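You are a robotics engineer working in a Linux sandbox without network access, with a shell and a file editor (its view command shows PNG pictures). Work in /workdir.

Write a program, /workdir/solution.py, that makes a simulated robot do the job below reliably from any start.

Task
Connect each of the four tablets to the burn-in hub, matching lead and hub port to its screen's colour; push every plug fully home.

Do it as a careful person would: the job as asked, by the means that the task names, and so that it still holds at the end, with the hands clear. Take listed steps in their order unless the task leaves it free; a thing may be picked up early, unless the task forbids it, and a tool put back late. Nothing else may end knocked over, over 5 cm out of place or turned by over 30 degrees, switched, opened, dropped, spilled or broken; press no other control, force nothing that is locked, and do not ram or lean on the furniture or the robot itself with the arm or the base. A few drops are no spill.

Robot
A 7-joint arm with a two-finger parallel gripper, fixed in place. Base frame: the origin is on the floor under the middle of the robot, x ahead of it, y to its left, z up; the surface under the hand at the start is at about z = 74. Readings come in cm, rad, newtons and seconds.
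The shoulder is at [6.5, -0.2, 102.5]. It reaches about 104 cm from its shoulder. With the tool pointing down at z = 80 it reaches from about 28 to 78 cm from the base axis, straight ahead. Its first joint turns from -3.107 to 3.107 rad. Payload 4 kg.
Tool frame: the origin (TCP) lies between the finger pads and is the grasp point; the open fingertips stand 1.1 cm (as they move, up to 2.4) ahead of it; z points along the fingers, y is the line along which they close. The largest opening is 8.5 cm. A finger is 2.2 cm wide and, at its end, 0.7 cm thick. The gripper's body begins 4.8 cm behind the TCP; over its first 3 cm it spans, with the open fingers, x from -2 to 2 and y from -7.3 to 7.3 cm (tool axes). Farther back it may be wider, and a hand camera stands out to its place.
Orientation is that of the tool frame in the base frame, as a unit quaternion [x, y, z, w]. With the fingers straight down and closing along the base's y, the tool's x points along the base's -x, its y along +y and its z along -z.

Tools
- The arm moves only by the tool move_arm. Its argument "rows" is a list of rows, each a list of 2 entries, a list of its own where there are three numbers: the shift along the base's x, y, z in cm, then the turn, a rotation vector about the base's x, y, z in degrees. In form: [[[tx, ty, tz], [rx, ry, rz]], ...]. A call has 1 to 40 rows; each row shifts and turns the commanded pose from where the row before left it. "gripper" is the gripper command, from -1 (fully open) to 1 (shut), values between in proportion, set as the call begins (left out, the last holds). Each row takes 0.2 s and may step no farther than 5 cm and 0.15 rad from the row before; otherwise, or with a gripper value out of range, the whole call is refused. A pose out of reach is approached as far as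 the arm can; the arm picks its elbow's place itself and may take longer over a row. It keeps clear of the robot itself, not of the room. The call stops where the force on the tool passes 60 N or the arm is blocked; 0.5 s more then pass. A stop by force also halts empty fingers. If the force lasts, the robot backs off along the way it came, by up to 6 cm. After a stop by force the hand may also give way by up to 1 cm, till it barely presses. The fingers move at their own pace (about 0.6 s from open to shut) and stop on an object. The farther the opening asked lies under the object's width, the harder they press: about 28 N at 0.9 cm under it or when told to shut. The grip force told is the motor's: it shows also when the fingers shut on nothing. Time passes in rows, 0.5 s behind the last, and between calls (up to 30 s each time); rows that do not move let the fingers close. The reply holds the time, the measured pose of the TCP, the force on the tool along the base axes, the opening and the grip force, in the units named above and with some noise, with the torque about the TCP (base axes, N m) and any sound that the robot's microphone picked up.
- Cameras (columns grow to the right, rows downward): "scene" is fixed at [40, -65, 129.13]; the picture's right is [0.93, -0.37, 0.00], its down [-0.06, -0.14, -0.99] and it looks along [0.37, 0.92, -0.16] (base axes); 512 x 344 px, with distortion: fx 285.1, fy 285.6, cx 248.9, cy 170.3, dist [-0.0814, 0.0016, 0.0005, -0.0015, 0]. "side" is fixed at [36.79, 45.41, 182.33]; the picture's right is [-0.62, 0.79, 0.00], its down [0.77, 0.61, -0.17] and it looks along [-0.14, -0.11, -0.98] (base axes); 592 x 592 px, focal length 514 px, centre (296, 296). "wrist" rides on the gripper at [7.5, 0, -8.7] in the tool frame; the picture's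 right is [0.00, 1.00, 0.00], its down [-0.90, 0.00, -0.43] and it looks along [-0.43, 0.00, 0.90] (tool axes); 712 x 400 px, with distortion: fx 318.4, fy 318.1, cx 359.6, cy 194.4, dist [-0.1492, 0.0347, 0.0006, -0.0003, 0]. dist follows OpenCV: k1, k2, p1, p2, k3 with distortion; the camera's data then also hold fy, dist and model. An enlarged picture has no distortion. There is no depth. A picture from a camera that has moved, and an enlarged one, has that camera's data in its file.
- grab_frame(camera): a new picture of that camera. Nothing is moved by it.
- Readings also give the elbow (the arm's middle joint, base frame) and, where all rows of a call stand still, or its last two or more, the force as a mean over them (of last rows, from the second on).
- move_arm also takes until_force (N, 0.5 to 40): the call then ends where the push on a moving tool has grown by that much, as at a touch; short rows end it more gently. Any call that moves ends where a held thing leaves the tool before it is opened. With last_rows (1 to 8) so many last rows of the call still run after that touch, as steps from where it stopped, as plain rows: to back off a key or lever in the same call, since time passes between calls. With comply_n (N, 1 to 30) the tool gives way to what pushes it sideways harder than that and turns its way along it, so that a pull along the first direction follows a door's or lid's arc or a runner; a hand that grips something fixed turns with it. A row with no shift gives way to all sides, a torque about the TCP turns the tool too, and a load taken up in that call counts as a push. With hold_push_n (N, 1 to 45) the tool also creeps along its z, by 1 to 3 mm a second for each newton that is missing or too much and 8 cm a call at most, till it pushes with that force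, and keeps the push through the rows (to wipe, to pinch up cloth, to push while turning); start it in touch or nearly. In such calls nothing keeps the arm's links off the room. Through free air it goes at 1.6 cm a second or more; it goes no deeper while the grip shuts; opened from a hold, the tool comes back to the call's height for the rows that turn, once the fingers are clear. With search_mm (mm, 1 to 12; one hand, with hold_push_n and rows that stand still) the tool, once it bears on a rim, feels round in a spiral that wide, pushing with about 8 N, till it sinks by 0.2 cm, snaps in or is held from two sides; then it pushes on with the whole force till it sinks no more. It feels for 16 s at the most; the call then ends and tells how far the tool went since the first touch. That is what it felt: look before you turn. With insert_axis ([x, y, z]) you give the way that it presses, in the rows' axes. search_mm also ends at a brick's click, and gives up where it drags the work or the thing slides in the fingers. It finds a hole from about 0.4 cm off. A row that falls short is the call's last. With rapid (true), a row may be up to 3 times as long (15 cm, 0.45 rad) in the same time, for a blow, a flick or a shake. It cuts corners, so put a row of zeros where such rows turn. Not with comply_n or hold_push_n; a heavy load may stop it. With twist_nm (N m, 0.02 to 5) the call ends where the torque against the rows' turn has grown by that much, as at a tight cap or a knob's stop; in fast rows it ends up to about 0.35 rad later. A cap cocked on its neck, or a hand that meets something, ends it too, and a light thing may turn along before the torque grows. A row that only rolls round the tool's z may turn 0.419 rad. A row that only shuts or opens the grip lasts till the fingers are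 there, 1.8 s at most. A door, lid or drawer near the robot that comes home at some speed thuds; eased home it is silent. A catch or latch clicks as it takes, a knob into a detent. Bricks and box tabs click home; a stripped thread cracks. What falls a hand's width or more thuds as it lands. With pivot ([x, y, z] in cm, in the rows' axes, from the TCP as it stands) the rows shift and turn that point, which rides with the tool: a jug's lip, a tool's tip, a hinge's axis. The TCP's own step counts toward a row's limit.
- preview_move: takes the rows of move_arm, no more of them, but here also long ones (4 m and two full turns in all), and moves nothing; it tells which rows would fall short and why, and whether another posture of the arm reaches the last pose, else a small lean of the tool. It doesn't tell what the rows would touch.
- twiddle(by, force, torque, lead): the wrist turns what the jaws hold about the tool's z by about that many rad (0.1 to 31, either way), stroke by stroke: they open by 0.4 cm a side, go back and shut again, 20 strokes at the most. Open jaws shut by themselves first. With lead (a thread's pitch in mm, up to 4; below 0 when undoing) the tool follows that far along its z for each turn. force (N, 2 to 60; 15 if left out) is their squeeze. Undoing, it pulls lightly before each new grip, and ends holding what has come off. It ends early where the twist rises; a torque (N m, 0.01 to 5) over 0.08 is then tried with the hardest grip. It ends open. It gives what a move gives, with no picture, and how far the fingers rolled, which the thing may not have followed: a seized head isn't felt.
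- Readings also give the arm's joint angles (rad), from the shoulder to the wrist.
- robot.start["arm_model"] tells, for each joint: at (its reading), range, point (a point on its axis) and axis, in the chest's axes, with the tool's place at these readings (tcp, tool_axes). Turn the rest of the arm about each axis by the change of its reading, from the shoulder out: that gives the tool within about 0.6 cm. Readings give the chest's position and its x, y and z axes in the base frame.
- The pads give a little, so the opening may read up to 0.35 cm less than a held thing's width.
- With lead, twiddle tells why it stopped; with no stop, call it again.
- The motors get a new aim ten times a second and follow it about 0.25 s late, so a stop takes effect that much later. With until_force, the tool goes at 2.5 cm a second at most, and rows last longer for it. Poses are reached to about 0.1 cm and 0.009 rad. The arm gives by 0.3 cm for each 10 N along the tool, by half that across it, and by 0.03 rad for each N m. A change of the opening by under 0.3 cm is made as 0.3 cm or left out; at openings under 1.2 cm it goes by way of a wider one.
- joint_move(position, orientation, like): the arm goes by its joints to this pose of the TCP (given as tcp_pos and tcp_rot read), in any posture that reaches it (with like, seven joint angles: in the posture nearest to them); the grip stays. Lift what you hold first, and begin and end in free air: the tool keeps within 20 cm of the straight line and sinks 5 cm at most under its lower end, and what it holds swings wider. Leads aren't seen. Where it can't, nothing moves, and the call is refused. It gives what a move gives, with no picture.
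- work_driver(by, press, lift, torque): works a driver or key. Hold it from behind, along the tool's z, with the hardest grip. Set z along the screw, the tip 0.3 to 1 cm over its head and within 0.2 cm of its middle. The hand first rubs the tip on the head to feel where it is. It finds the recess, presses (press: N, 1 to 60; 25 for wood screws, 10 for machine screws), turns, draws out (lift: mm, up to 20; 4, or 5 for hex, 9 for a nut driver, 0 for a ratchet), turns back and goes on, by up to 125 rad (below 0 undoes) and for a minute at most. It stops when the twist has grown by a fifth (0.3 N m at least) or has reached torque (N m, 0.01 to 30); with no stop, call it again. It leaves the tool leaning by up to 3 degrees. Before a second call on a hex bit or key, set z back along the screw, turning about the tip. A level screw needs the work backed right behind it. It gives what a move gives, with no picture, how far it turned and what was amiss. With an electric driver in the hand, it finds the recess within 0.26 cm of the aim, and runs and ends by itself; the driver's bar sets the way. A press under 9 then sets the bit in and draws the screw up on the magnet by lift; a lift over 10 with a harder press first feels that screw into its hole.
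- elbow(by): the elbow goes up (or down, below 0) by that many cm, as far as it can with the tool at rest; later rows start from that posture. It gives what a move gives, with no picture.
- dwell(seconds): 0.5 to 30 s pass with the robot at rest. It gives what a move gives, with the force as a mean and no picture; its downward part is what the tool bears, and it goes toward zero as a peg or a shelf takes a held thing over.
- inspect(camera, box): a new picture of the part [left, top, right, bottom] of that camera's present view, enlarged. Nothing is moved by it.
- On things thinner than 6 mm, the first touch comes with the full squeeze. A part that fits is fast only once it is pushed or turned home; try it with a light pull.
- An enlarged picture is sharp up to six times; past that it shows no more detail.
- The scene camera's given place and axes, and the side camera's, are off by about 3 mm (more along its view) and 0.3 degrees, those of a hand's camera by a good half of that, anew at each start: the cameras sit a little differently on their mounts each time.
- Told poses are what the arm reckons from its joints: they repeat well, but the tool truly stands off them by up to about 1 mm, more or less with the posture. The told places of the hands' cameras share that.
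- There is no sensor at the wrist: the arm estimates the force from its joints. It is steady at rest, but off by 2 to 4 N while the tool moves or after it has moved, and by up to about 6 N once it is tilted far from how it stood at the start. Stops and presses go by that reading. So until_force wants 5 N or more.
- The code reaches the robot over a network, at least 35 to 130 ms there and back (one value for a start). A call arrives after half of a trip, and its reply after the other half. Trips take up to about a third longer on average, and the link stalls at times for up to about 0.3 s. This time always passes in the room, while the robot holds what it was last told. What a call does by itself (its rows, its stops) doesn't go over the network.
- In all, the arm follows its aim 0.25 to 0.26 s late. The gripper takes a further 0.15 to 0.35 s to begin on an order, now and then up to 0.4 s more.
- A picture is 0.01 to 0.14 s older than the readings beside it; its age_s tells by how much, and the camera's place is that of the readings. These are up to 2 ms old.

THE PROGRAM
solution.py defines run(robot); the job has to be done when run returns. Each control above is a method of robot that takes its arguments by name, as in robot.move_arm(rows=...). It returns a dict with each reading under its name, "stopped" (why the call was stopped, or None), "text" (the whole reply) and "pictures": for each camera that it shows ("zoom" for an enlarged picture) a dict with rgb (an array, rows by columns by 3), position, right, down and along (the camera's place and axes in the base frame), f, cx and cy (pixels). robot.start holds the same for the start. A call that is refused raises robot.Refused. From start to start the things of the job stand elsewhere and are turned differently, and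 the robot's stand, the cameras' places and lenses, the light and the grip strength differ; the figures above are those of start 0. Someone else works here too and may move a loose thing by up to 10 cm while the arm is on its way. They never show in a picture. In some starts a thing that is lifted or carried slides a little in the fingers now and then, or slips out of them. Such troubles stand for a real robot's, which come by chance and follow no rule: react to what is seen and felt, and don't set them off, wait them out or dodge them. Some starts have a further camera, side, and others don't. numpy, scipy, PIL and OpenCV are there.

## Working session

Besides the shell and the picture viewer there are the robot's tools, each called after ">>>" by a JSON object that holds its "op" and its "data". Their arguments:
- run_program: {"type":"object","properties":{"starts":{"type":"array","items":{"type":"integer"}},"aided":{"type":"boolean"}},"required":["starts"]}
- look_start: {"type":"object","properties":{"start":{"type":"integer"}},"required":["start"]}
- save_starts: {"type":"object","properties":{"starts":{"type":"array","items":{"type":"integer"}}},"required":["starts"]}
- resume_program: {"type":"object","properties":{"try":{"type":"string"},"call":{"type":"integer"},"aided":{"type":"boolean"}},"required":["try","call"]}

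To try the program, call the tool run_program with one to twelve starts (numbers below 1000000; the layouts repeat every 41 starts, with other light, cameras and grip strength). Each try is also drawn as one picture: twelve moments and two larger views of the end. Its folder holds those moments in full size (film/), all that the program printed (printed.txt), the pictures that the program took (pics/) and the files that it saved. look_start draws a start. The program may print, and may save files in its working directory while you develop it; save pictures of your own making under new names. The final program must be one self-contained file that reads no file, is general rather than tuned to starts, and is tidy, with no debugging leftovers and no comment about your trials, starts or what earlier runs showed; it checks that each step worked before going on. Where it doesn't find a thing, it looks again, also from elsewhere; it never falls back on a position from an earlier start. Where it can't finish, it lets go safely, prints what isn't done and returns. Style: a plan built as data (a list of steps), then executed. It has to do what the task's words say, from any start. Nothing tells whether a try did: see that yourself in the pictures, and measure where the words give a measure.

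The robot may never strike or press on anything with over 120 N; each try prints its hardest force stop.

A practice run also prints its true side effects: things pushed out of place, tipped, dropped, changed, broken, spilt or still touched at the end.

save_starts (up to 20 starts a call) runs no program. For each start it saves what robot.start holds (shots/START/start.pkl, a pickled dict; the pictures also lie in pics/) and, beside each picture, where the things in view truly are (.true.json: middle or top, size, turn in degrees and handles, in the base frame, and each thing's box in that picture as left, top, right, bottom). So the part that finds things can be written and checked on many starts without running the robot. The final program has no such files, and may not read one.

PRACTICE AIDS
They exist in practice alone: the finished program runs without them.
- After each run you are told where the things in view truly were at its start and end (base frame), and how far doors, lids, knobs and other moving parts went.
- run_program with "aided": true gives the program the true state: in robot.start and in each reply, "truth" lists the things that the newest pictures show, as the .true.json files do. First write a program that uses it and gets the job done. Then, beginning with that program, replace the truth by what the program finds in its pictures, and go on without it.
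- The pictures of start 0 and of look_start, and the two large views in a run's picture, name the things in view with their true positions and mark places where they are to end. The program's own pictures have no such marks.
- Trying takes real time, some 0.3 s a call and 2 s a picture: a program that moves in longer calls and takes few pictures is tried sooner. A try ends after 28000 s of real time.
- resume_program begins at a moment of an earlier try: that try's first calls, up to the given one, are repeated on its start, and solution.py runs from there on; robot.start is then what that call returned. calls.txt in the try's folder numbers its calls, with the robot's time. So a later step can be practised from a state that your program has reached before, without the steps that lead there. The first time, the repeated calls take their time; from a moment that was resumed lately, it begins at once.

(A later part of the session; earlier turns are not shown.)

View /workdir/tmp/a.png

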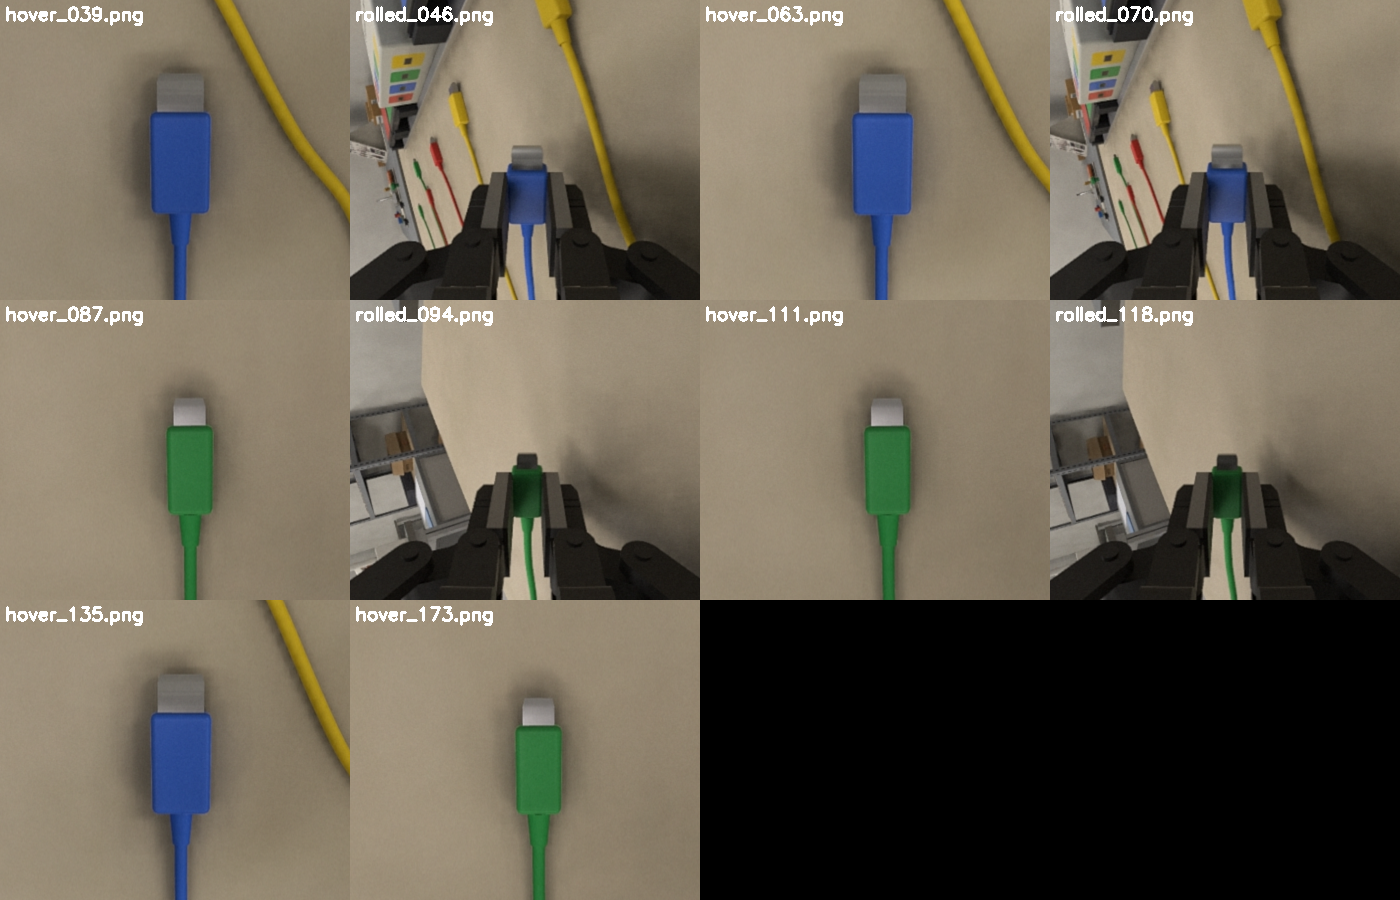

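```bash
cd /workdir && cat tools/make.sh && wc -l src/*.py && tools/make.sh dev && cat src/1_base.py
```

```text
#!/bin/bash
# make.sh dev [extra tail] | final
cd /workdir
if [ "$1" = final ]; then cat src/*.py | grep -v '#DEV$' > solution.py; else cat src/*.py tools/tail.py $2 > solution.py; fi
python -m py_compile solution.py && wc -l solution.py
  303 src/1_base.py
  228 src/2_fit.py
  216 src/3_rack.py
  112 src/4_table.py
  180 src/5_grip.py
  435 src/6_job.py
 1474 total
1508 solution.py
"""Connect four tablets to the burn-in hub, each with the lead of its screen's colour.

Everything is found with the wrist camera. The hand works with that camera ahead of the
fingers, so that it sees the nose of the plug it holds. Lengths are in cm, angles in rad.
"""
from collections import Counter
from contextlib import suppress
from dataclasses import dataclass, replace
from itertools import product

import cv2
import numpy as np
from scipy import ndimage
from scipy.spatial.transform import Rotation

import sys  #DEV
log = keep = lambda *a, **k: None  #DEV
UP = np.array([0.0, 0.0, 1.0])
COLOURS = ("red", "green", "blue", "yellow")

# The robot.
SHOULDER = np.array([6.5, -0.2, 102.5])
UPPER_ARM, FOREARM, WRIST_TO_TCP = 42.1, 31.4, 30.9
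FINGERTIP = 2.38            # ahead of the TCP, with the fingers nearly shut
PAD_HALF = 1.1              # half a finger's width
FINGER_THICK = 0.7
FULL_GAP = 8.5

# The rack. Heights are over the table; "back" is behind the front that the ports are in.
TABLE_ABOUT = 74.0
PORT_HEIGHT, SCREEN_HEIGHT, HUB_HEIGHT = 3.1, 3.6, 5.6
PORT_PITCH = 3.6
RACK_HALF_WIDTH = 43.0
LABEL_BACK, LABEL_HALF = 1.47, (1.21, 1.405)
SCREEN_BACK, SCREEN_HALF = 11.8, (10.52, 6.5)


class Trouble(Exception):
    """A step did not work; the text says why."""


class PortLost(Trouble):
    """A port is not where it was last seen."""


class Buried(Trouble):
    """Leads of these colours lie over a plug or its cord and are better moved first."""

    def __init__(self, colours):
        super().__init__(f"it lies under the {' and '.join(colours)} lead")
        self.colours = colours


# ---------------------------------------------------------------- geometry

def wrap(angle):
    return (angle + np.pi) % (2 * np.pi) - np.pi


def unit(v):
    return v / np.linalg.norm(v, axis=-1, keepdims=True)


def level(heading):
    """The level unit vector with that heading."""
    return np.array([np.cos(heading), np.sin(heading), 0.0])


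def heading_of(v):
    return float(np.arctan2(v[1], v[0]))


def bearing(point):
    return heading_of(point - SHOULDER)


def attitude(heading, pitch=0.0, roll=0.0):
    """Tool axes with the camera toward the heading; pitch tips the fingers that way."""
    return Rotation.from_euler("ZXY", [heading, roll, -pitch]).as_matrix() * [1, -1, -1]


def angles_of(axes):
    heading, roll, pitch = Rotation.from_matrix(axes * [1, -1, -1]).as_euler("ZXY")
    return np.array([heading, -pitch, roll])


def wrist_of(tcp, axes):
    return tcp - WRIST_TO_TCP * axes[:, 2]


def posture(tcp, axes):
    """Roughly the joint angles for that pose with the elbow up, and the wrist's distance."""
    wrist = wrist_of(tcp, axes) - SHOULDER
    span, facing = np.linalg.norm(wrist), heading_of(wrist)
    elbow = np.arccos(np.clip((span ** 2 - UPPER_ARM ** 2 - FOREARM ** 2) / (2 * UPPER_ARM * FOREARM), -1, 1))
    lean = np.arccos(wrist[2] / span) - np.arcsin(FOREARM * np.sin(elbow) / span)
    bend = np.pi - lean - elbow - np.arcsin(axes[:, 2] @ level(facing))
    return np.array([facing, lean, 0, elbow, 0, bend, wrap(angles_of(axes)[0] - facing)]), span


def comfortable(tcp, axes):
    """Whether the arm holds that pose with room to spare and its wrist well bent."""
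    joints, span = posture(tcp, axes)
    twist = np.arctan2(abs(axes[:, 2] @ level(joints[0] + np.pi / 2)), joints[5])
    return 27.5 < span < 71 and joints[5] > 0.15 and abs(joints[6]) + twist < 2.9


# ---------------------------------------------------------------- pictures

class View:
    """A picture and its camera; offset is how far that camera sits from its told place."""

    def __init__(self, picture, offset=0.0):
        self.rgb = picture.get("rgb")
        self.position = np.asarray(picture["position"], float) + offset
        self.axes = np.array([picture["right"], picture["down"], picture["along"]], float)
        self.focal = np.array([picture["f"], picture.get("fy", picture["f"])])
        self.centre = np.array([picture["cx"], picture["cy"]]) - 0.5
        self.dist = picture.get("dist")

    def project(self, points):
        """Pixels of these points; far outside the picture where the camera can't see them."""
        local = (np.asarray(points, float) - self.position) @ self.axes.T
        depth = np.maximum(local[..., 2], 1e-3)
        x, y = local[..., 0] / depth, local[..., 1] / depth
        r2 = x * x + y * y
        if self.dist is not None:
            k1, k2, p1, p2, k3 = self.dist
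            scale = 1 + r2 * (k1 + r2 * (k2 + r2 * k3))
            x, y = (x * scale + 2 * p1 * x * y + p2 * (r2 + 2 * x * x),
                    y * scale + p1 * (r2 + 2 * y * y) + 2 * p2 * x * y)
        pixels = np.stack([x, y], -1) * self.focal + self.centre
        return np.where((r2 < 3.2)[..., None], pixels, -1e4)

    def inside(self, pixels, margin=1.0):
        height, width = self.rgb.shape[:2]
        return ((pixels >= margin) & (pixels <= np.array([width, height]) - 1 - margin)).all(-1)

    def sample(self, pixels, image=None):
        """The picture's values at a grid of pixels."""
        pixels = pixels.astype(np.float32)
        return cv2.remap(self.rgb if image is None else image, pixels[..., 0], pixels[..., 1],
                         cv2.INTER_LINEAR, borderMode=cv2.BORDER_REPLICATE)

    def clear_of_hand(self, points):
        """Which points are in the picture and ahead of the fingertips in it."""
        local = (points - self.position) @ self.axes.T
        return self.inside(self.project(points)) & (local[..., 1] < 0.095 * local[..., 2])


def plane_grid(origin, across, along, half_across, half_along, step):
    """Points on a plane, row by row: columns run with across, rows with along."""
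    a = np.arange(-round(half_across / step), round(half_across / step) + 1) * step
    b = np.arange(-round(half_along / step), round(half_along / step) + 1) * step
    return origin + a[None, :, None] * across + b[:, None, None] * along


HUES = {"red": 0.0, "yellow": 62.0, "green": 155.0, "blue": 232.0}


def chroma(rgb, backdrop):
    """Colour as a complex number, zero at the backdrop's colour however bright that is."""
    logs = np.log(rgb.astype(np.float32) + 6) - np.log(backdrop + 6).astype(np.float32)
    red, green, blue = np.moveaxis(logs, -1, 0)
    return red - (green + blue) / 2 + 0.866j * (green - blue)


def colour_masks(rgb, backdrop, least):
    """For each colour, where the picture has it with at least that strength, less its blur."""
    tint = chroma(rgb, backdrop)
    strength = np.abs(tint) * (rgb.max(-1) > 35)
    strong = strength > np.maximum(least, 0.4 * cv2.dilate(np.minimum(strength, 1.5), np.ones((7, 7))))
    return {colour: strong & (np.abs(wrap(np.angle(tint) - np.radians(hue))) < 0.5)
            for colour, hue in HUES.items()}


def backdrop_of(rgb):
    """The colour of the light, dull surface that fills most of the picture."""
    pixels = rgb.reshape(-1, 3)[::7].astype(np.float32)
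    top = pixels.max(1)
    dull = top - pixels.min(1) < 0.5 * top
    if dull.sum() < 50:
        return np.full(3, 170.0)
    return np.median(pixels[dull & (top >= np.percentile(top[dull], 40))], axis=0)


# ---------------------------------------------------------------- the arm

class Hand:
    """The arm, its gripper and its camera."""

    def __init__(self, robot):
        self.robot = robot
        self.mount = np.zeros(3)        # how far the camera sits from its told place, in tool axes
        self.note(robot.start)
        camera = robot.start["pictures"]["wrist"]
        self.lens = {key: camera[key] for key in ("f", "fy", "cx", "cy", "dist") if key in camera}
        self.frame_size = np.array(camera["rgb"].shape[1::-1])
        self.camera_place = (np.asarray(camera["position"]) - self.tcp) @ self.axes
        self.camera_axes = np.array([camera[key] for key in ("right", "down", "along")]) @ self.axes

    def note(self, reply):
        self.tcp = np.array(reply["tcp_pos"], float)
        self.axes = Rotation.from_quat(reply["tcp_rot"]).as_matrix()
        self.force = np.array(reply["wrist_force"], float)
        self.gap = float(reply["finger_gap"])
        self.joints = np.array(reply["joint angles"], float)
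        return reply

    def rows(self, rows, gap=None, **options):
        """Run rows of (shift, turn); gap is the opening asked of the fingers."""
        if gap is not None:
            options["gripper"] = float(np.clip(1 - 2 * gap / FULL_GAP, -1, 1))
        rows = [[[float(x) for x in shift], [float(x) for x in np.degrees(turn)]]
                for shift, turn in rows]
        for first in range(0, len(rows), 40):
            reply = self.note(self.robot.move_arm(rows=rows[first:first + 40], **options))
            if reply["stopped"]:
                break
        return reply

    def wait(self, count=2, gap=None):
        return self.rows([(np.zeros(3), np.zeros(3))] * count, gap)

    def shift(self, by, step=3.0, rest=0, gap=None, **options):
        count = max(1, int(np.ceil(np.linalg.norm(by) / step)))
        return self.rows([(by / count, np.zeros(3))] * count + [(np.zeros(3), np.zeros(3))] * rest,
                         gap, **options)

    def path(self, poses, step):
        """Rows through these poses, turning the way that keeps the last joint in its range."""
        tcp, angles = self.tcp, angles_of(self.axes)
        facing = bearing(wrist_of(tcp, self.axes)) + self.joints[4] + self.joints[6]
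        angles[0] = facing + wrap(angles[0] - facing)
        rows, axes = [], self.axes
        for goal, goal_axes in poses:
            goal_angles = angles_of(goal_axes)
            facing = bearing(wrist_of(goal, goal_axes))
            goal_angles[0] = facing + wrap(goal_angles[0] - facing)
            turn = goal_angles - angles
            count = int(np.ceil(max(np.linalg.norm(goal - tcp) / step,
                                    np.linalg.norm(turn) / 0.125, 1e-6)))
            for i in range(1, count + 1):
                following = attitude(*(angles + turn * i / count))
                rows.append(((goal - tcp) / count, Rotation.from_matrix(following @ axes.T).as_rotvec()))
                axes = following
            tcp, angles = goal, goal_angles
        return rows

    def move(self, *poses, step=4.0, rest=1, gap=None, **options):
        """Go through these (tcp, axes) poses and check that the last one was reached."""
        rows = self.path(poses, step) + [(np.zeros(3), np.zeros(3))] * rest
        reply = self.rows(rows, gap, **options)
        goal, axes = poses[-1]
        turn = Rotation.from_matrix(axes @ self.axes.T).magnitude()
        if reply["stopped"] or np.linalg.norm(goal - self.tcp) > 0.8 or turn > 0.06:
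            raise Trouble(f"the arm fell short of its aim ({reply['stopped'] or 'out of reach'})")
        return reply

    def reset_posture(self, tcp, axes):
        """Go to a pose high over the table with the elbow up and the wrist unwound."""
        try:
            self.note(self.robot.joint_move(
                position=tcp.tolist(), orientation=Rotation.from_matrix(axes).as_quat().tolist(),
                like=posture(tcp, axes)[0].tolist()))
        except self.robot.Refused:
            log('joint_move refused', sys.exc_info()[1], self.joints)  #DEV
            self.move((tcp, axes))
            self.note(self.robot.elbow(by=20))
        self.move((tcp, axes))

    def eye_pose(self, eye, axes):
        """The pose with these tool axes that has the camera at the eye."""
        return eye - axes @ self.camera_place, axes

    def in_line_with_fingers(self, eye, points):
        """Which lines of sight through these points meet a finger, before or behind them."""
        eye, points = (eye - self.tcp) @ self.axes, (points - self.tcp) @ self.axes
        half = np.array([PAD_HALF + 0.05, FINGER_THICK / 2 + 0.15, 2.05])
        return np.any([crosses_box(eye, points, np.array([0, side * (self.gap + FINGER_THICK) / 2, FINGERTIP - 2]), half)
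                       for side in (-1, 1)], axis=0)

    @property
    def lowest(self):
        """The height of the fingertips' lowest edge."""
        return (self.tcp[2] + FINGERTIP * self.axes[2, 2] - PAD_HALF * abs(self.axes[2, 0])
                - (self.gap / 2 + FINGER_THICK) * abs(self.axes[2, 1]))

    def view(self, picture):
        return View(picture, self.axes @ self.mount)

    def look(self):
        return self.view(self.robot.grab_frame(camera="wrist")["pictures"]["wrist"])

    def look_at(self, point, zoom):
        """An enlarged picture round that point."""
        right, down, along = self.camera_axes @ self.axes.T
        camera = self.view(dict(self.lens, position=self.tcp + self.axes @ self.camera_place,
                                right=right, down=down, along=along))
        half = self.frame_size / (2 * zoom)
        middle = np.clip(camera.project(point), half, self.frame_size - half)
        box = [int(x) for x in np.concatenate([middle - half, middle + half])]
        return self.view(self.robot.inspect(camera="wrist", box=box)["pictures"]["zoom"])
```

```bash
cd /workdir && cat src/2_fit.py src/3_rack.py
```

```text
# ---------------------------------------------------------------- fitting outlines to pictures

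def find_edges(view, backdrop, points, outward, tangents, hues, reach):
    """Pixels where the picture has an edge within reach of each outline point, and which of
    them were found. With a hue, the edge is where that colour ends; with nan, any edge."""
    per_cm = np.median(view.focal[0] / np.linalg.norm(points - view.position, axis=1))
    step, side = 0.5 / per_cm, 10
    count = int(np.ceil(reach / step)) + side
    steps = np.arange(-count, count + 1) * step
    line = points[:, None] + steps[None, :, None] * outward[:, None]
    profile = np.mean([view.sample(view.project(line + along / per_cm * tangents[:, None]))
                       for along in (-3, -1.5, 0, 1.5, 3)], axis=0)
    coloured = ~np.isnan(hues)
    tint = (chroma(profile, backdrop) * np.exp(-1j * np.radians(np.nan_to_num(hues)))[:, None])
    tint = tint.real - 0.8 * np.abs(tint.imag)
    tint = np.clip(tint, 0, 0.9)
    fall = -ndimage.gaussian_filter1d(tint, 3.0, axis=1, order=1) * 7.5
    slope = np.linalg.norm(ndimage.gaussian_filter1d(profile, 2.0, axis=1, order=1), axis=2) * 5
    strength = np.where(coloured[:, None], fall / 0.14, slope / 14)
    nearness = 1 - 0.5 * (steps / (reach + side * step)) ** 2
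    peak = np.argmax((strength * nearness)[:, side:-side], axis=1) + side
    rows = np.arange(len(points))
    window = profile[rows[:, None], peak[:, None] + np.arange(-side, side + 1)]
    within, without = window[:, :3].mean(1), window[:, -3:].mean(1)
    contrast = within - without
    share = np.einsum("ijk,ik->ij", window - without[:, None], contrast) / ((contrast ** 2).sum(1)[:, None] + 1)
    by_share = np.clip(share, 0, 1).sum(1) - side - 0.5
    before, top, after = (slope[rows, peak + i] for i in (-1, 0, 1))
    by_slope = np.clip(0.5 * (before - after) / np.minimum(before - 2 * top + after, -1e-6), -1, 1)
    offset = steps[peak] + step * np.where(coloured, by_share, by_slope)
    pixels = view.project(points + offset[:, None] * outward)
    found = (strength[rows, peak] > 1) & (peak > side) & (peak < len(steps) - side - 1)
    return pixels, found & view.inside(pixels, 5)


def fit_outline(view, outline, pose, start, spread, reaches):
    """Move a thing till its outline lies on the picture's edges.

    outline(x, fine) gives points, outward and along directions in the thing's own axes, and
    their hues; pose(x) gives its place and axes. x is held to the start within the spread.
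    Returns x, its covariance and the share of the coloured outline that found its edge."""
    x, share, covariance = np.array(start, float), 0.0, np.diag(np.square(spread))
    backdrop = backdrop_of(view.rgb)
    for reach in reaches:
        place, axes = pose(x)
        edges = outline(x, reach < 0.08)
        shown = view.inside(view.project(place + edges[0] @ axes.T), 5)
        if shown.sum() < 8:
            return x, covariance, 0.0
        own, outward, tangents, hues = (part[shown] for part in edges)
        points, outward, tangents = place + own @ axes.T, outward @ axes.T, tangents @ axes.T
        pixels, found = find_edges(view, backdrop, points, outward, tangents, hues, reach)
        normals = unit(view.project(points + 0.01 * tangents) - view.project(points))[:, ::-1] * [1, -1]

        def misses(y):
            at, turned = pose(y)
            return ((view.project(at + own @ turned.T) - pixels) * normals).sum(1)[found]

        per_cm = view.focal[0] / np.linalg.norm(place - view.position)
        noise = max(0.7, 0.15 * reach * per_cm)
        for _ in range(4):
            miss = misses(x)
            slopes = np.array([(misses(x + 1e-4 * change) - miss) / 1e-4 for change in np.eye(len(x))]).T
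            weight = 0.25 / (noise ** 2 + miss ** 2)
            covariance = np.linalg.inv(slopes.T * weight @ slopes + np.diag(1 / np.square(spread)))
            x = x - covariance @ (slopes.T * weight @ miss + (x - start) / np.square(spread))
        coloured = ~np.isnan(hues)
        close = np.abs(misses(x)) < max(1.5, 0.025 * per_cm)
        share = float((close & coloured[found]).sum() / max(coloured.sum(), 1))
    return x, covariance, share


def crosses_box(eye, points, middle, half):
    """Which lines of sight from the eye through the points pass through a box along the axes."""
    direction = points - eye
    direction = np.where(np.abs(direction) < 1e-9, 1e-9, direction)
    a, b = (middle - half - eye) / direction, (middle + half - eye) / direction
    return np.minimum(a, b).max(-1) < np.maximum(a, b).min(-1)


def box_outline(eye, middle, half, radius, spacing, directions=(0, 1, 2)):
    """The straight parts of a rounded box's outline as seen from the eye."""
    parts = [np.zeros((0, 3, 3))]
    inner = np.asarray(half) - radius
    for i in directions:
        tangent, first, second = np.roll(np.eye(3), -i, axis=0)
        along = np.linspace(-0.9, 0.9, max(2, round(1.8 * inner[i] / spacing))) * inner[i]
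        for a in (first, -first):
            for b in (second, -second):
                core = middle + (a + b) * inner
                normal = unit(np.cross(tangent, core - eye))
                normal *= np.sign(normal @ (a + b))
                if normal @ a >= 0 and normal @ b >= 0:
                    parts.append(np.array([[core + radius * normal + t * tangent, normal, tangent]
                                           for t in along]))
    return np.concatenate(parts)


def straight_edge(middle, tangent, half, outward, spacing):
    along = np.linspace(-half, half, max(2, round(2 * half / spacing)))
    return np.array([[np.add(middle, t * np.array(tangent)), outward, tangent] for t in along], float)


# ---------------------------------------------------------------- plugs

@dataclass(frozen=True)
class Kind:
    """A kind of plug: a coloured body with a metal nose. Its own x points to the nose and its
    origin is the middle of the body's front."""
    name: str
    length: float
    width: float
    height: float
    rounding: float
    nose: float
    nose_width: float
    nose_height: float


WIDE = Kind("wide", 2.58, 1.583, 0.972, 0.189, 0.908, 1.201, 0.468)
SMALL = Kind("small", 2.289, 1.238, 0.796, 0.182, 0.662, 0.835, 0.27)
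KINDS = (WIDE, SMALL)
BOOT = 1.0                  # the sleeve between the body and the cord


def plug_outline(kind, colour, eye, with_nose):
    """The edges of a plug that show from the eye, which is given in the plug's own axes."""
    body = box_outline(eye, np.array([-kind.length / 2, 0, 0]),
                       np.array([kind.length, kind.width, kind.height]) / 2, kind.rounding, 0.05)
    nose_half = np.array([kind.nose, kind.nose_width, kind.nose_height]) / 2
    nose_middle = np.array([kind.nose / 2, 0, 0])
    in_front = eye[0] > 0
    hidden = crosses_box(eye, body[:, 0], np.array([-kind.length - 1.0, 0, 0]), np.array([1.0, 0.33, 0.3]))
    hidden &= body[:, 0, 0] < 0.3 - kind.length
    if in_front:
        hidden |= crosses_box(eye, body[:, 0], nose_middle, nose_half + 0.05)
    parts = [body[~hidden]]
    up = np.sign(eye[2])
    if eye[0] > 0.1 * abs(eye[2]):
        parts.append(straight_edge([0, 0, up * nose_half[2]], [0, 1, 0], 0.85 * nose_half[1], [0, 0, -up], 0.07))
    coloured = sum(len(part) for part in parts)
    if with_nose:
        shank = np.array([nose_half[0] - 0.17, *nose_half[1:]])
        parts.append(box_outline(eye, nose_middle - [0.08, 0, 0], shank, 0, 0.05, directions=(0,)))
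    edges = np.concatenate(parts)
    hues = np.where(np.arange(len(edges)) < coloured, HUES[colour], np.nan)
    return edges[:, 0], edges[:, 1], edges[:, 2], hues


def plug_axes(heading, pitch=0.0, roll=0.0):
    """A plug's own axes; pitch lifts its nose."""
    return Rotation.from_euler("ZYX", [heading, -pitch, roll]).as_matrix()


def box_corners(start, end, width, height):
    """The corners of a box that runs from start to end along x."""
    return np.array([[x, y * width / 2, z * height / 2] for x in (start, end) for y in (-1, 1) for z in (-1, 1)])


@dataclass
class Plug:
    """A plug where it is or is to be: place is the middle of its body's front."""
    colour: str
    kind: Kind
    place: np.ndarray
    axes: np.ndarray
    quality: float = 0.0

    def point(self, along):
        return self.place + along * self.axes[:, 0]

    @property
    def key(self):
        return self.colour, self.kind

    @property
    def middle(self):
        return self.point(-self.kind.length / 2)

    @property
    def heading(self):
        return heading_of(self.axes[:, 0])

    @property
    def on_edge(self):
        return abs(self.axes[2, 1]) > 0.75

    def in_tool(self, hand):
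        return replace(self, place=(self.place - hand.tcp) @ hand.axes, axes=hand.axes.T @ self.axes)

    def in_room(self, hand):
        return replace(self, place=hand.tcp + hand.axes @ self.place, axes=hand.axes @ self.axes)

    def parts(self):
        """The corners of its body, its boot and its nose."""
        kind = self.kind
        return [self.place + corners @ self.axes.T for corners in (
            box_corners(-kind.length, 0, kind.width - 0.1, kind.height - 0.1),
            box_corners(-kind.length - BOOT, -kind.length, 0.5, 0.4),
            box_corners(0.1, kind.nose, kind.nose_width, kind.nose_height))]


def refine_plug(view, guess, spread, reaches, hand=None):
    """The plug whose outline fits the picture; spread is in the guess's level axes. With a
    hand, the edges that show against its fingers are left out."""
    frame = plug_axes(guess.heading)

    def pose(x):
        return guess.place + frame @ x[:3], plug_axes(*x[3:])

    def outline(x, fine):
        place, axes = pose(x)
        edges = plug_outline(guess.kind, guess.colour, (view.position - place) @ axes, fine and not guess.on_edge)
        if hand is None:
            return edges
        shown = ~hand.in_line_with_fingers(view.position, place + edges[0] @ axes.T)
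        return [part[shown] for part in edges]

    start = [0, 0, 0, guess.heading, np.arcsin(guess.axes[2, 0]), np.arctan2(*guess.axes[2, 1:])]
    x, _, share = fit_outline(view, outline, pose, start, spread, reaches)
    return Plug(guess.colour, guess.kind, *pose(x), share)


def fit_held(view, guess, hand):
    """The plug in the fingers: first how far it has slid and tipped, then how high it sits."""
    rough = refine_plug(view, guess, [0.5, 0.1, 0.01, 0.01, 0.3, 0.01], [1.0, 0.5, 0.25, 0.12], hand)
    return refine_plug(view, rough, [0.2, 0.1, 0.25, 0.02, 0.1, 0.02], [0.1, 0.07, 0.05, 0.05], hand)


# ---------------------------------------------------------------- the rack

class Rack:
    """Where the rack stands: origin is the middle of its front, at the ports' height.
    ports holds, for each plug's colour and kind, that plug as it is to sit when fully home."""

    def __init__(self, origin, heading):
        self.origin, self.heading, self.ports = origin, heading, {}

    @property
    def inward(self):
        return level(self.heading)

    @property
    def left(self):
        return level(self.heading + np.pi / 2)

    @property
    def table(self):
        return self.origin[2] - PORT_HEIGHT

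    def point(self, out, left, height):
        """The point that far in front of the rack, to the left, and over the table."""
        return self.origin - out * self.inward + left * self.left + (height - PORT_HEIGHT) * UP

    def out(self, points):
        return (self.origin - points) @ self.inward

    def aside(self, points):
        return (points - self.origin) @ self.left

    def set_port(self, colour, kind, place, heading):
        self.ports[colour, kind] = Plug(colour, kind, place, plug_axes(heading))

    def move_port(self, key, place, heading):
        """Put a port right; the hub's other ports go along with it."""
        old = self.ports[key]
        for other in [(colour, WIDE) for colour in COLOURS] if old.kind is WIDE else [key]:
            offset = (self.ports[other].place - old.place) @ old.axes
            self.set_port(*other, place + plug_axes(heading) @ offset, heading)

    def lift(self, by):
        self.origin = self.origin + by * UP
        for port in self.ports.values():
            port.place = port.place + by * UP


def find_screens(view):
    """The screens in a picture from above: colour -> (middle, long way, whether it shows whole)."""
    step = 0.3
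    below = np.append(view.position[:2], TABLE_ABOUT + SCREEN_HEIGHT)
    grid = plane_grid(below, level(0), level(np.pi / 2), 90, 90, step)
    pixels = view.project(grid)
    seen = view.inside(pixels)
    well_seen = ndimage.binary_erosion(view.clear_of_hand(grid), iterations=2)
    screens = {}
    for colour, mask in colour_masks(view.sample(pixels), backdrop_of(view.rgb), 0.3).items():
        mask = cv2.morphologyEx((mask & seen).astype(np.uint8), cv2.MORPH_OPEN, np.ones((5, 5)))
        for contour in sorted(cv2.findContours(mask, cv2.RETR_EXTERNAL, cv2.CHAIN_APPROX_NONE)[0],
                              key=cv2.contourArea):
            (column, row), sides, degrees = cv2.minAreaRect(contour)
            short, long = sorted(step * np.array(sides))
            if cv2.contourArea(contour) * step ** 2 > 70 and 7 < short < 16 and long < 26:
                whole = well_seen[contour[:, 0, 1], contour[:, 0, 0]].all() and short > 11.5 and long > 19.5
                way = level(np.radians(degrees + 90 * (sides[1] > sides[0])))
                screens[colour] = grid[round(row), round(column)], way, whole
    return screens


def rack_by_screens(screens):
    """The rack and the tablets' ports as the screens place them; the hub is mid-row."""
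    middles = np.array([middle for middle, _, _ in screens.values()])
    middle = middles.mean(0)
    inward = np.append(np.linalg.svd((middles - middle)[:, :2])[2][1], 0)
    inward *= np.sign(inward @ (middle - SHOULDER))
    drop = (PORT_HEIGHT - SCREEN_HEIGHT) * UP
    rack = Rack(middle - SCREEN_BACK * inward + drop, heading_of(inward))
    for colour, (middle, way, whole) in screens.items():
        askew = whole and abs(way @ rack.left) > 0.05
        way = way * np.sign(way @ inward) if askew else inward
        rack.set_port(colour, SMALL, middle - SCREEN_BACK * way + drop, heading_of(way))
    return rack


def find_rack(hand):
    """Look round from above until all four screens have shown whole."""
    def pose(facing, radius):
        eye = np.append((SHOULDER + radius * level(facing))[:2], TABLE_ABOUT + 50)
        return hand.eye_pose(eye, attitude(facing, 0.55))

    facing = bearing(hand.tcp)
    hand.reset_posture(*pose(facing, 50))
    glimpsed, whole, rack = {}, {}, None
    for turn, radius in [(0, 50), (0, 54), (0.3, 58), (-0.3, 58), (0.6, 50), (-0.6, 50),
                         (0, 46), (1.1, 50), (-1.1, 50), (0, 64)]:
        try:
            if rack is None:
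                hand.move(pose(facing + turn, radius), gap=FULL_GAP)
            else:
                hand.move(hand.eye_pose(rack.point(6, 20 * turn, radius), attitude(rack.heading, 0.55)))
        except Trouble:
            continue
        screens = find_screens(hand.look())
        glimpsed.update(screens)
        whole.update({colour: screen for colour, screen in screens.items() if screen[2]})
        log('screens', turn, radius, list(glimpsed), list(whole))  #DEV
        if len(glimpsed) == len(COLOURS):
            rack = rack_by_screens({**glimpsed, **whole})
        elif glimpsed:
            facing = bearing(np.mean([middle for middle, _, _ in glimpsed.values()], axis=0))
        if len(whole) == len(COLOURS):
            break
    if rack is None:
        raise Trouble("the four screens were not all found")
    return rack


def find_labels(view, rack):
    """The coloured labels on top of the hub, one over each port: colour -> middle."""
    step, area = 0.1, 4 * LABEL_HALF[0] * LABEL_HALF[1]
    grid = plane_grid(rack.point(-LABEL_BACK, 0, HUB_HEIGHT), rack.left, rack.inward, 12, 12, step)
    seen = view.clear_of_hand(grid)
    labels = {}
    for colour, mask in colour_masks(view.sample(view.project(grid)), backdrop_of(view.rgb), 0.2).items():
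        _, _, stats, middles = cv2.connectedComponentsWithStats((mask & seen).astype(np.uint8))
        for (_, _, width, depth, count), (column, row) in zip(stats[1:], middles[1:]):
            if count * step ** 2 > 0.7 * area and width * step < 3.6 and depth * step < 3.3:
                labels[colour] = grid[round(row), round(column)]
    return labels


def read_hub(hand, rack):
    """Read the colours and places of the hub's ports off its labels."""
    labels = {}
    for out, left, height in [(2, 0, 15), (4, 3, 19), (0, -3, 19), (6, -5, 13), (3, 6, 13), (8, 0, 25)]:
        try:
            hand.move(reaching(rack.point(out, left, height), rack.heading), rest=2)
        except Trouble:
            continue
        labels.update(find_labels(hand.look(), rack))
        if len(labels) == len(COLOURS):
            break
    else:
        raise Trouble("the hub's four labels were not all found")
    row = sorted(COLOURS, key=lambda colour: rack.aside(labels[colour]))
    heading = heading_of(labels[row[-1]] - labels[row[0]]) - np.pi / 2
    middle = np.mean(list(labels.values()), axis=0) + (PORT_HEIGHT - HUB_HEIGHT) * UP
    for i, colour in enumerate(row):
        rack.set_port(colour, WIDE, middle + plug_axes(heading) @ [-LABEL_BACK, (i - 1.5) * PORT_PITCH, 0], heading)


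def marks_outline(rack, port):
    """The edges of the coloured marks over a port, in that port's axes: the hub's four labels
    for a wide plug, the tablet's screen for a small one."""
    if port.kind is WIDE:
        marks = [(colour, (rack.ports[colour, WIDE].place - port.place) @ port.axes
                  + [LABEL_BACK, 0, HUB_HEIGHT - PORT_HEIGHT], LABEL_HALF) for colour in COLOURS]
    else:
        marks = [(port.colour, [SCREEN_BACK, 0, SCREEN_HEIGHT - PORT_HEIGHT], SCREEN_HALF)]
    edges, hues = [], []
    for colour, middle, half in marks:
        for i, sign in ((0, -1), (0, 1), (1, -1), (1, 1)):
            outward = sign * np.eye(3)[i]
            edges.append(straight_edge(middle + half[i] * outward, np.eye(3)[1 - i], half[1 - i] - 0.35,
                                       outward, 0.2))
            hues += [HUES[colour]] * len(edges[-1])
    edges = np.concatenate(edges)
    return edges[:, 0], edges[:, 1], edges[:, 2], np.array(hues)


def measure_port(view, rack, key):
    """Measure a port by the marks over it, and return it."""
    port = rack.ports[key]
    edges = marks_outline(rack, port)
    x, covariance, share = fit_outline(
        view, lambda *_: edges, lambda x: (x[:3], plug_axes(x[3])),
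        np.append(port.place, port.heading), [1.0, 1.0, 0.3, 0.05], [2.0, 1.0, 0.5, 0.2, 0.12, 0.1])
    doubt = np.sqrt(np.trace(covariance[:3, :3]))
    log('  port', key[0], key[1].name, (x[:3] - port.place) @ port.axes, round(np.degrees(wrap(x[3] - port.heading)), 2), round(share, 2), round(doubt, 3))  #DEV
    keep('port', (view, port))  #DEV
    if share < 0.4 or doubt > 0.1:
        raise PortLost(f"the marks over the {port.colour} port could not be measured")
    rack.move_port(key, x[:3], x[3])
    return rack.ports[key]


def calibrate_camera(hand, rack):
    """Measure the hub with the hand spun three ways; the differences tell where the camera sits."""
    key, terms, places = (COLOURS[0], WIDE), [], []
    middle = np.mean([rack.ports[colour, WIDE].place for colour in COLOURS], axis=0)
    tcp, axes = reaching(middle - 2 * rack.inward + 12 * UP, rack.heading)
    for spin in (1.5, 0, -1.5):
        try:
            hand.move((tcp, axes @ Rotation.from_rotvec([0, 0, spin]).as_matrix()), rest=2)
            places.append(measure_port(hand.look(), rack, key).place)
            terms.append(np.hstack([np.eye(3), -hand.axes[:, :2]]))
        except Trouble:
            continue
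    if len(places) < 2:
        raise Trouble("the hub could not be measured")
    x = np.linalg.lstsq(np.vstack(terms), np.concatenate(places), rcond=None)[0]
    log('camera', x[3:], np.vstack(terms) @ x - np.concatenate(places))  #DEV
    rack.lift(x[2] - rack.origin[2])
    rack.move_port(key, x[:3], rack.ports[key].heading)
    rack.origin = rack.origin + rack.inward * np.clip(-rack.out(x[:3]), -1, 1)
    hand.mount[:2] += x[3:]


def reaching(tcp, heading, least=0.0):
    """The pose at that place and heading with the least pitch that the arm holds well."""
    for pitch in least + np.array([0, 0.1, 0.2, 0.3, 0.4, 0.5, 0.6, -0.1, -0.2, -0.3]):
        if comfortable(tcp, attitude(heading, pitch)):
            return tcp, attitude(heading, pitch)
    raise Trouble("a place is out of reach")
```

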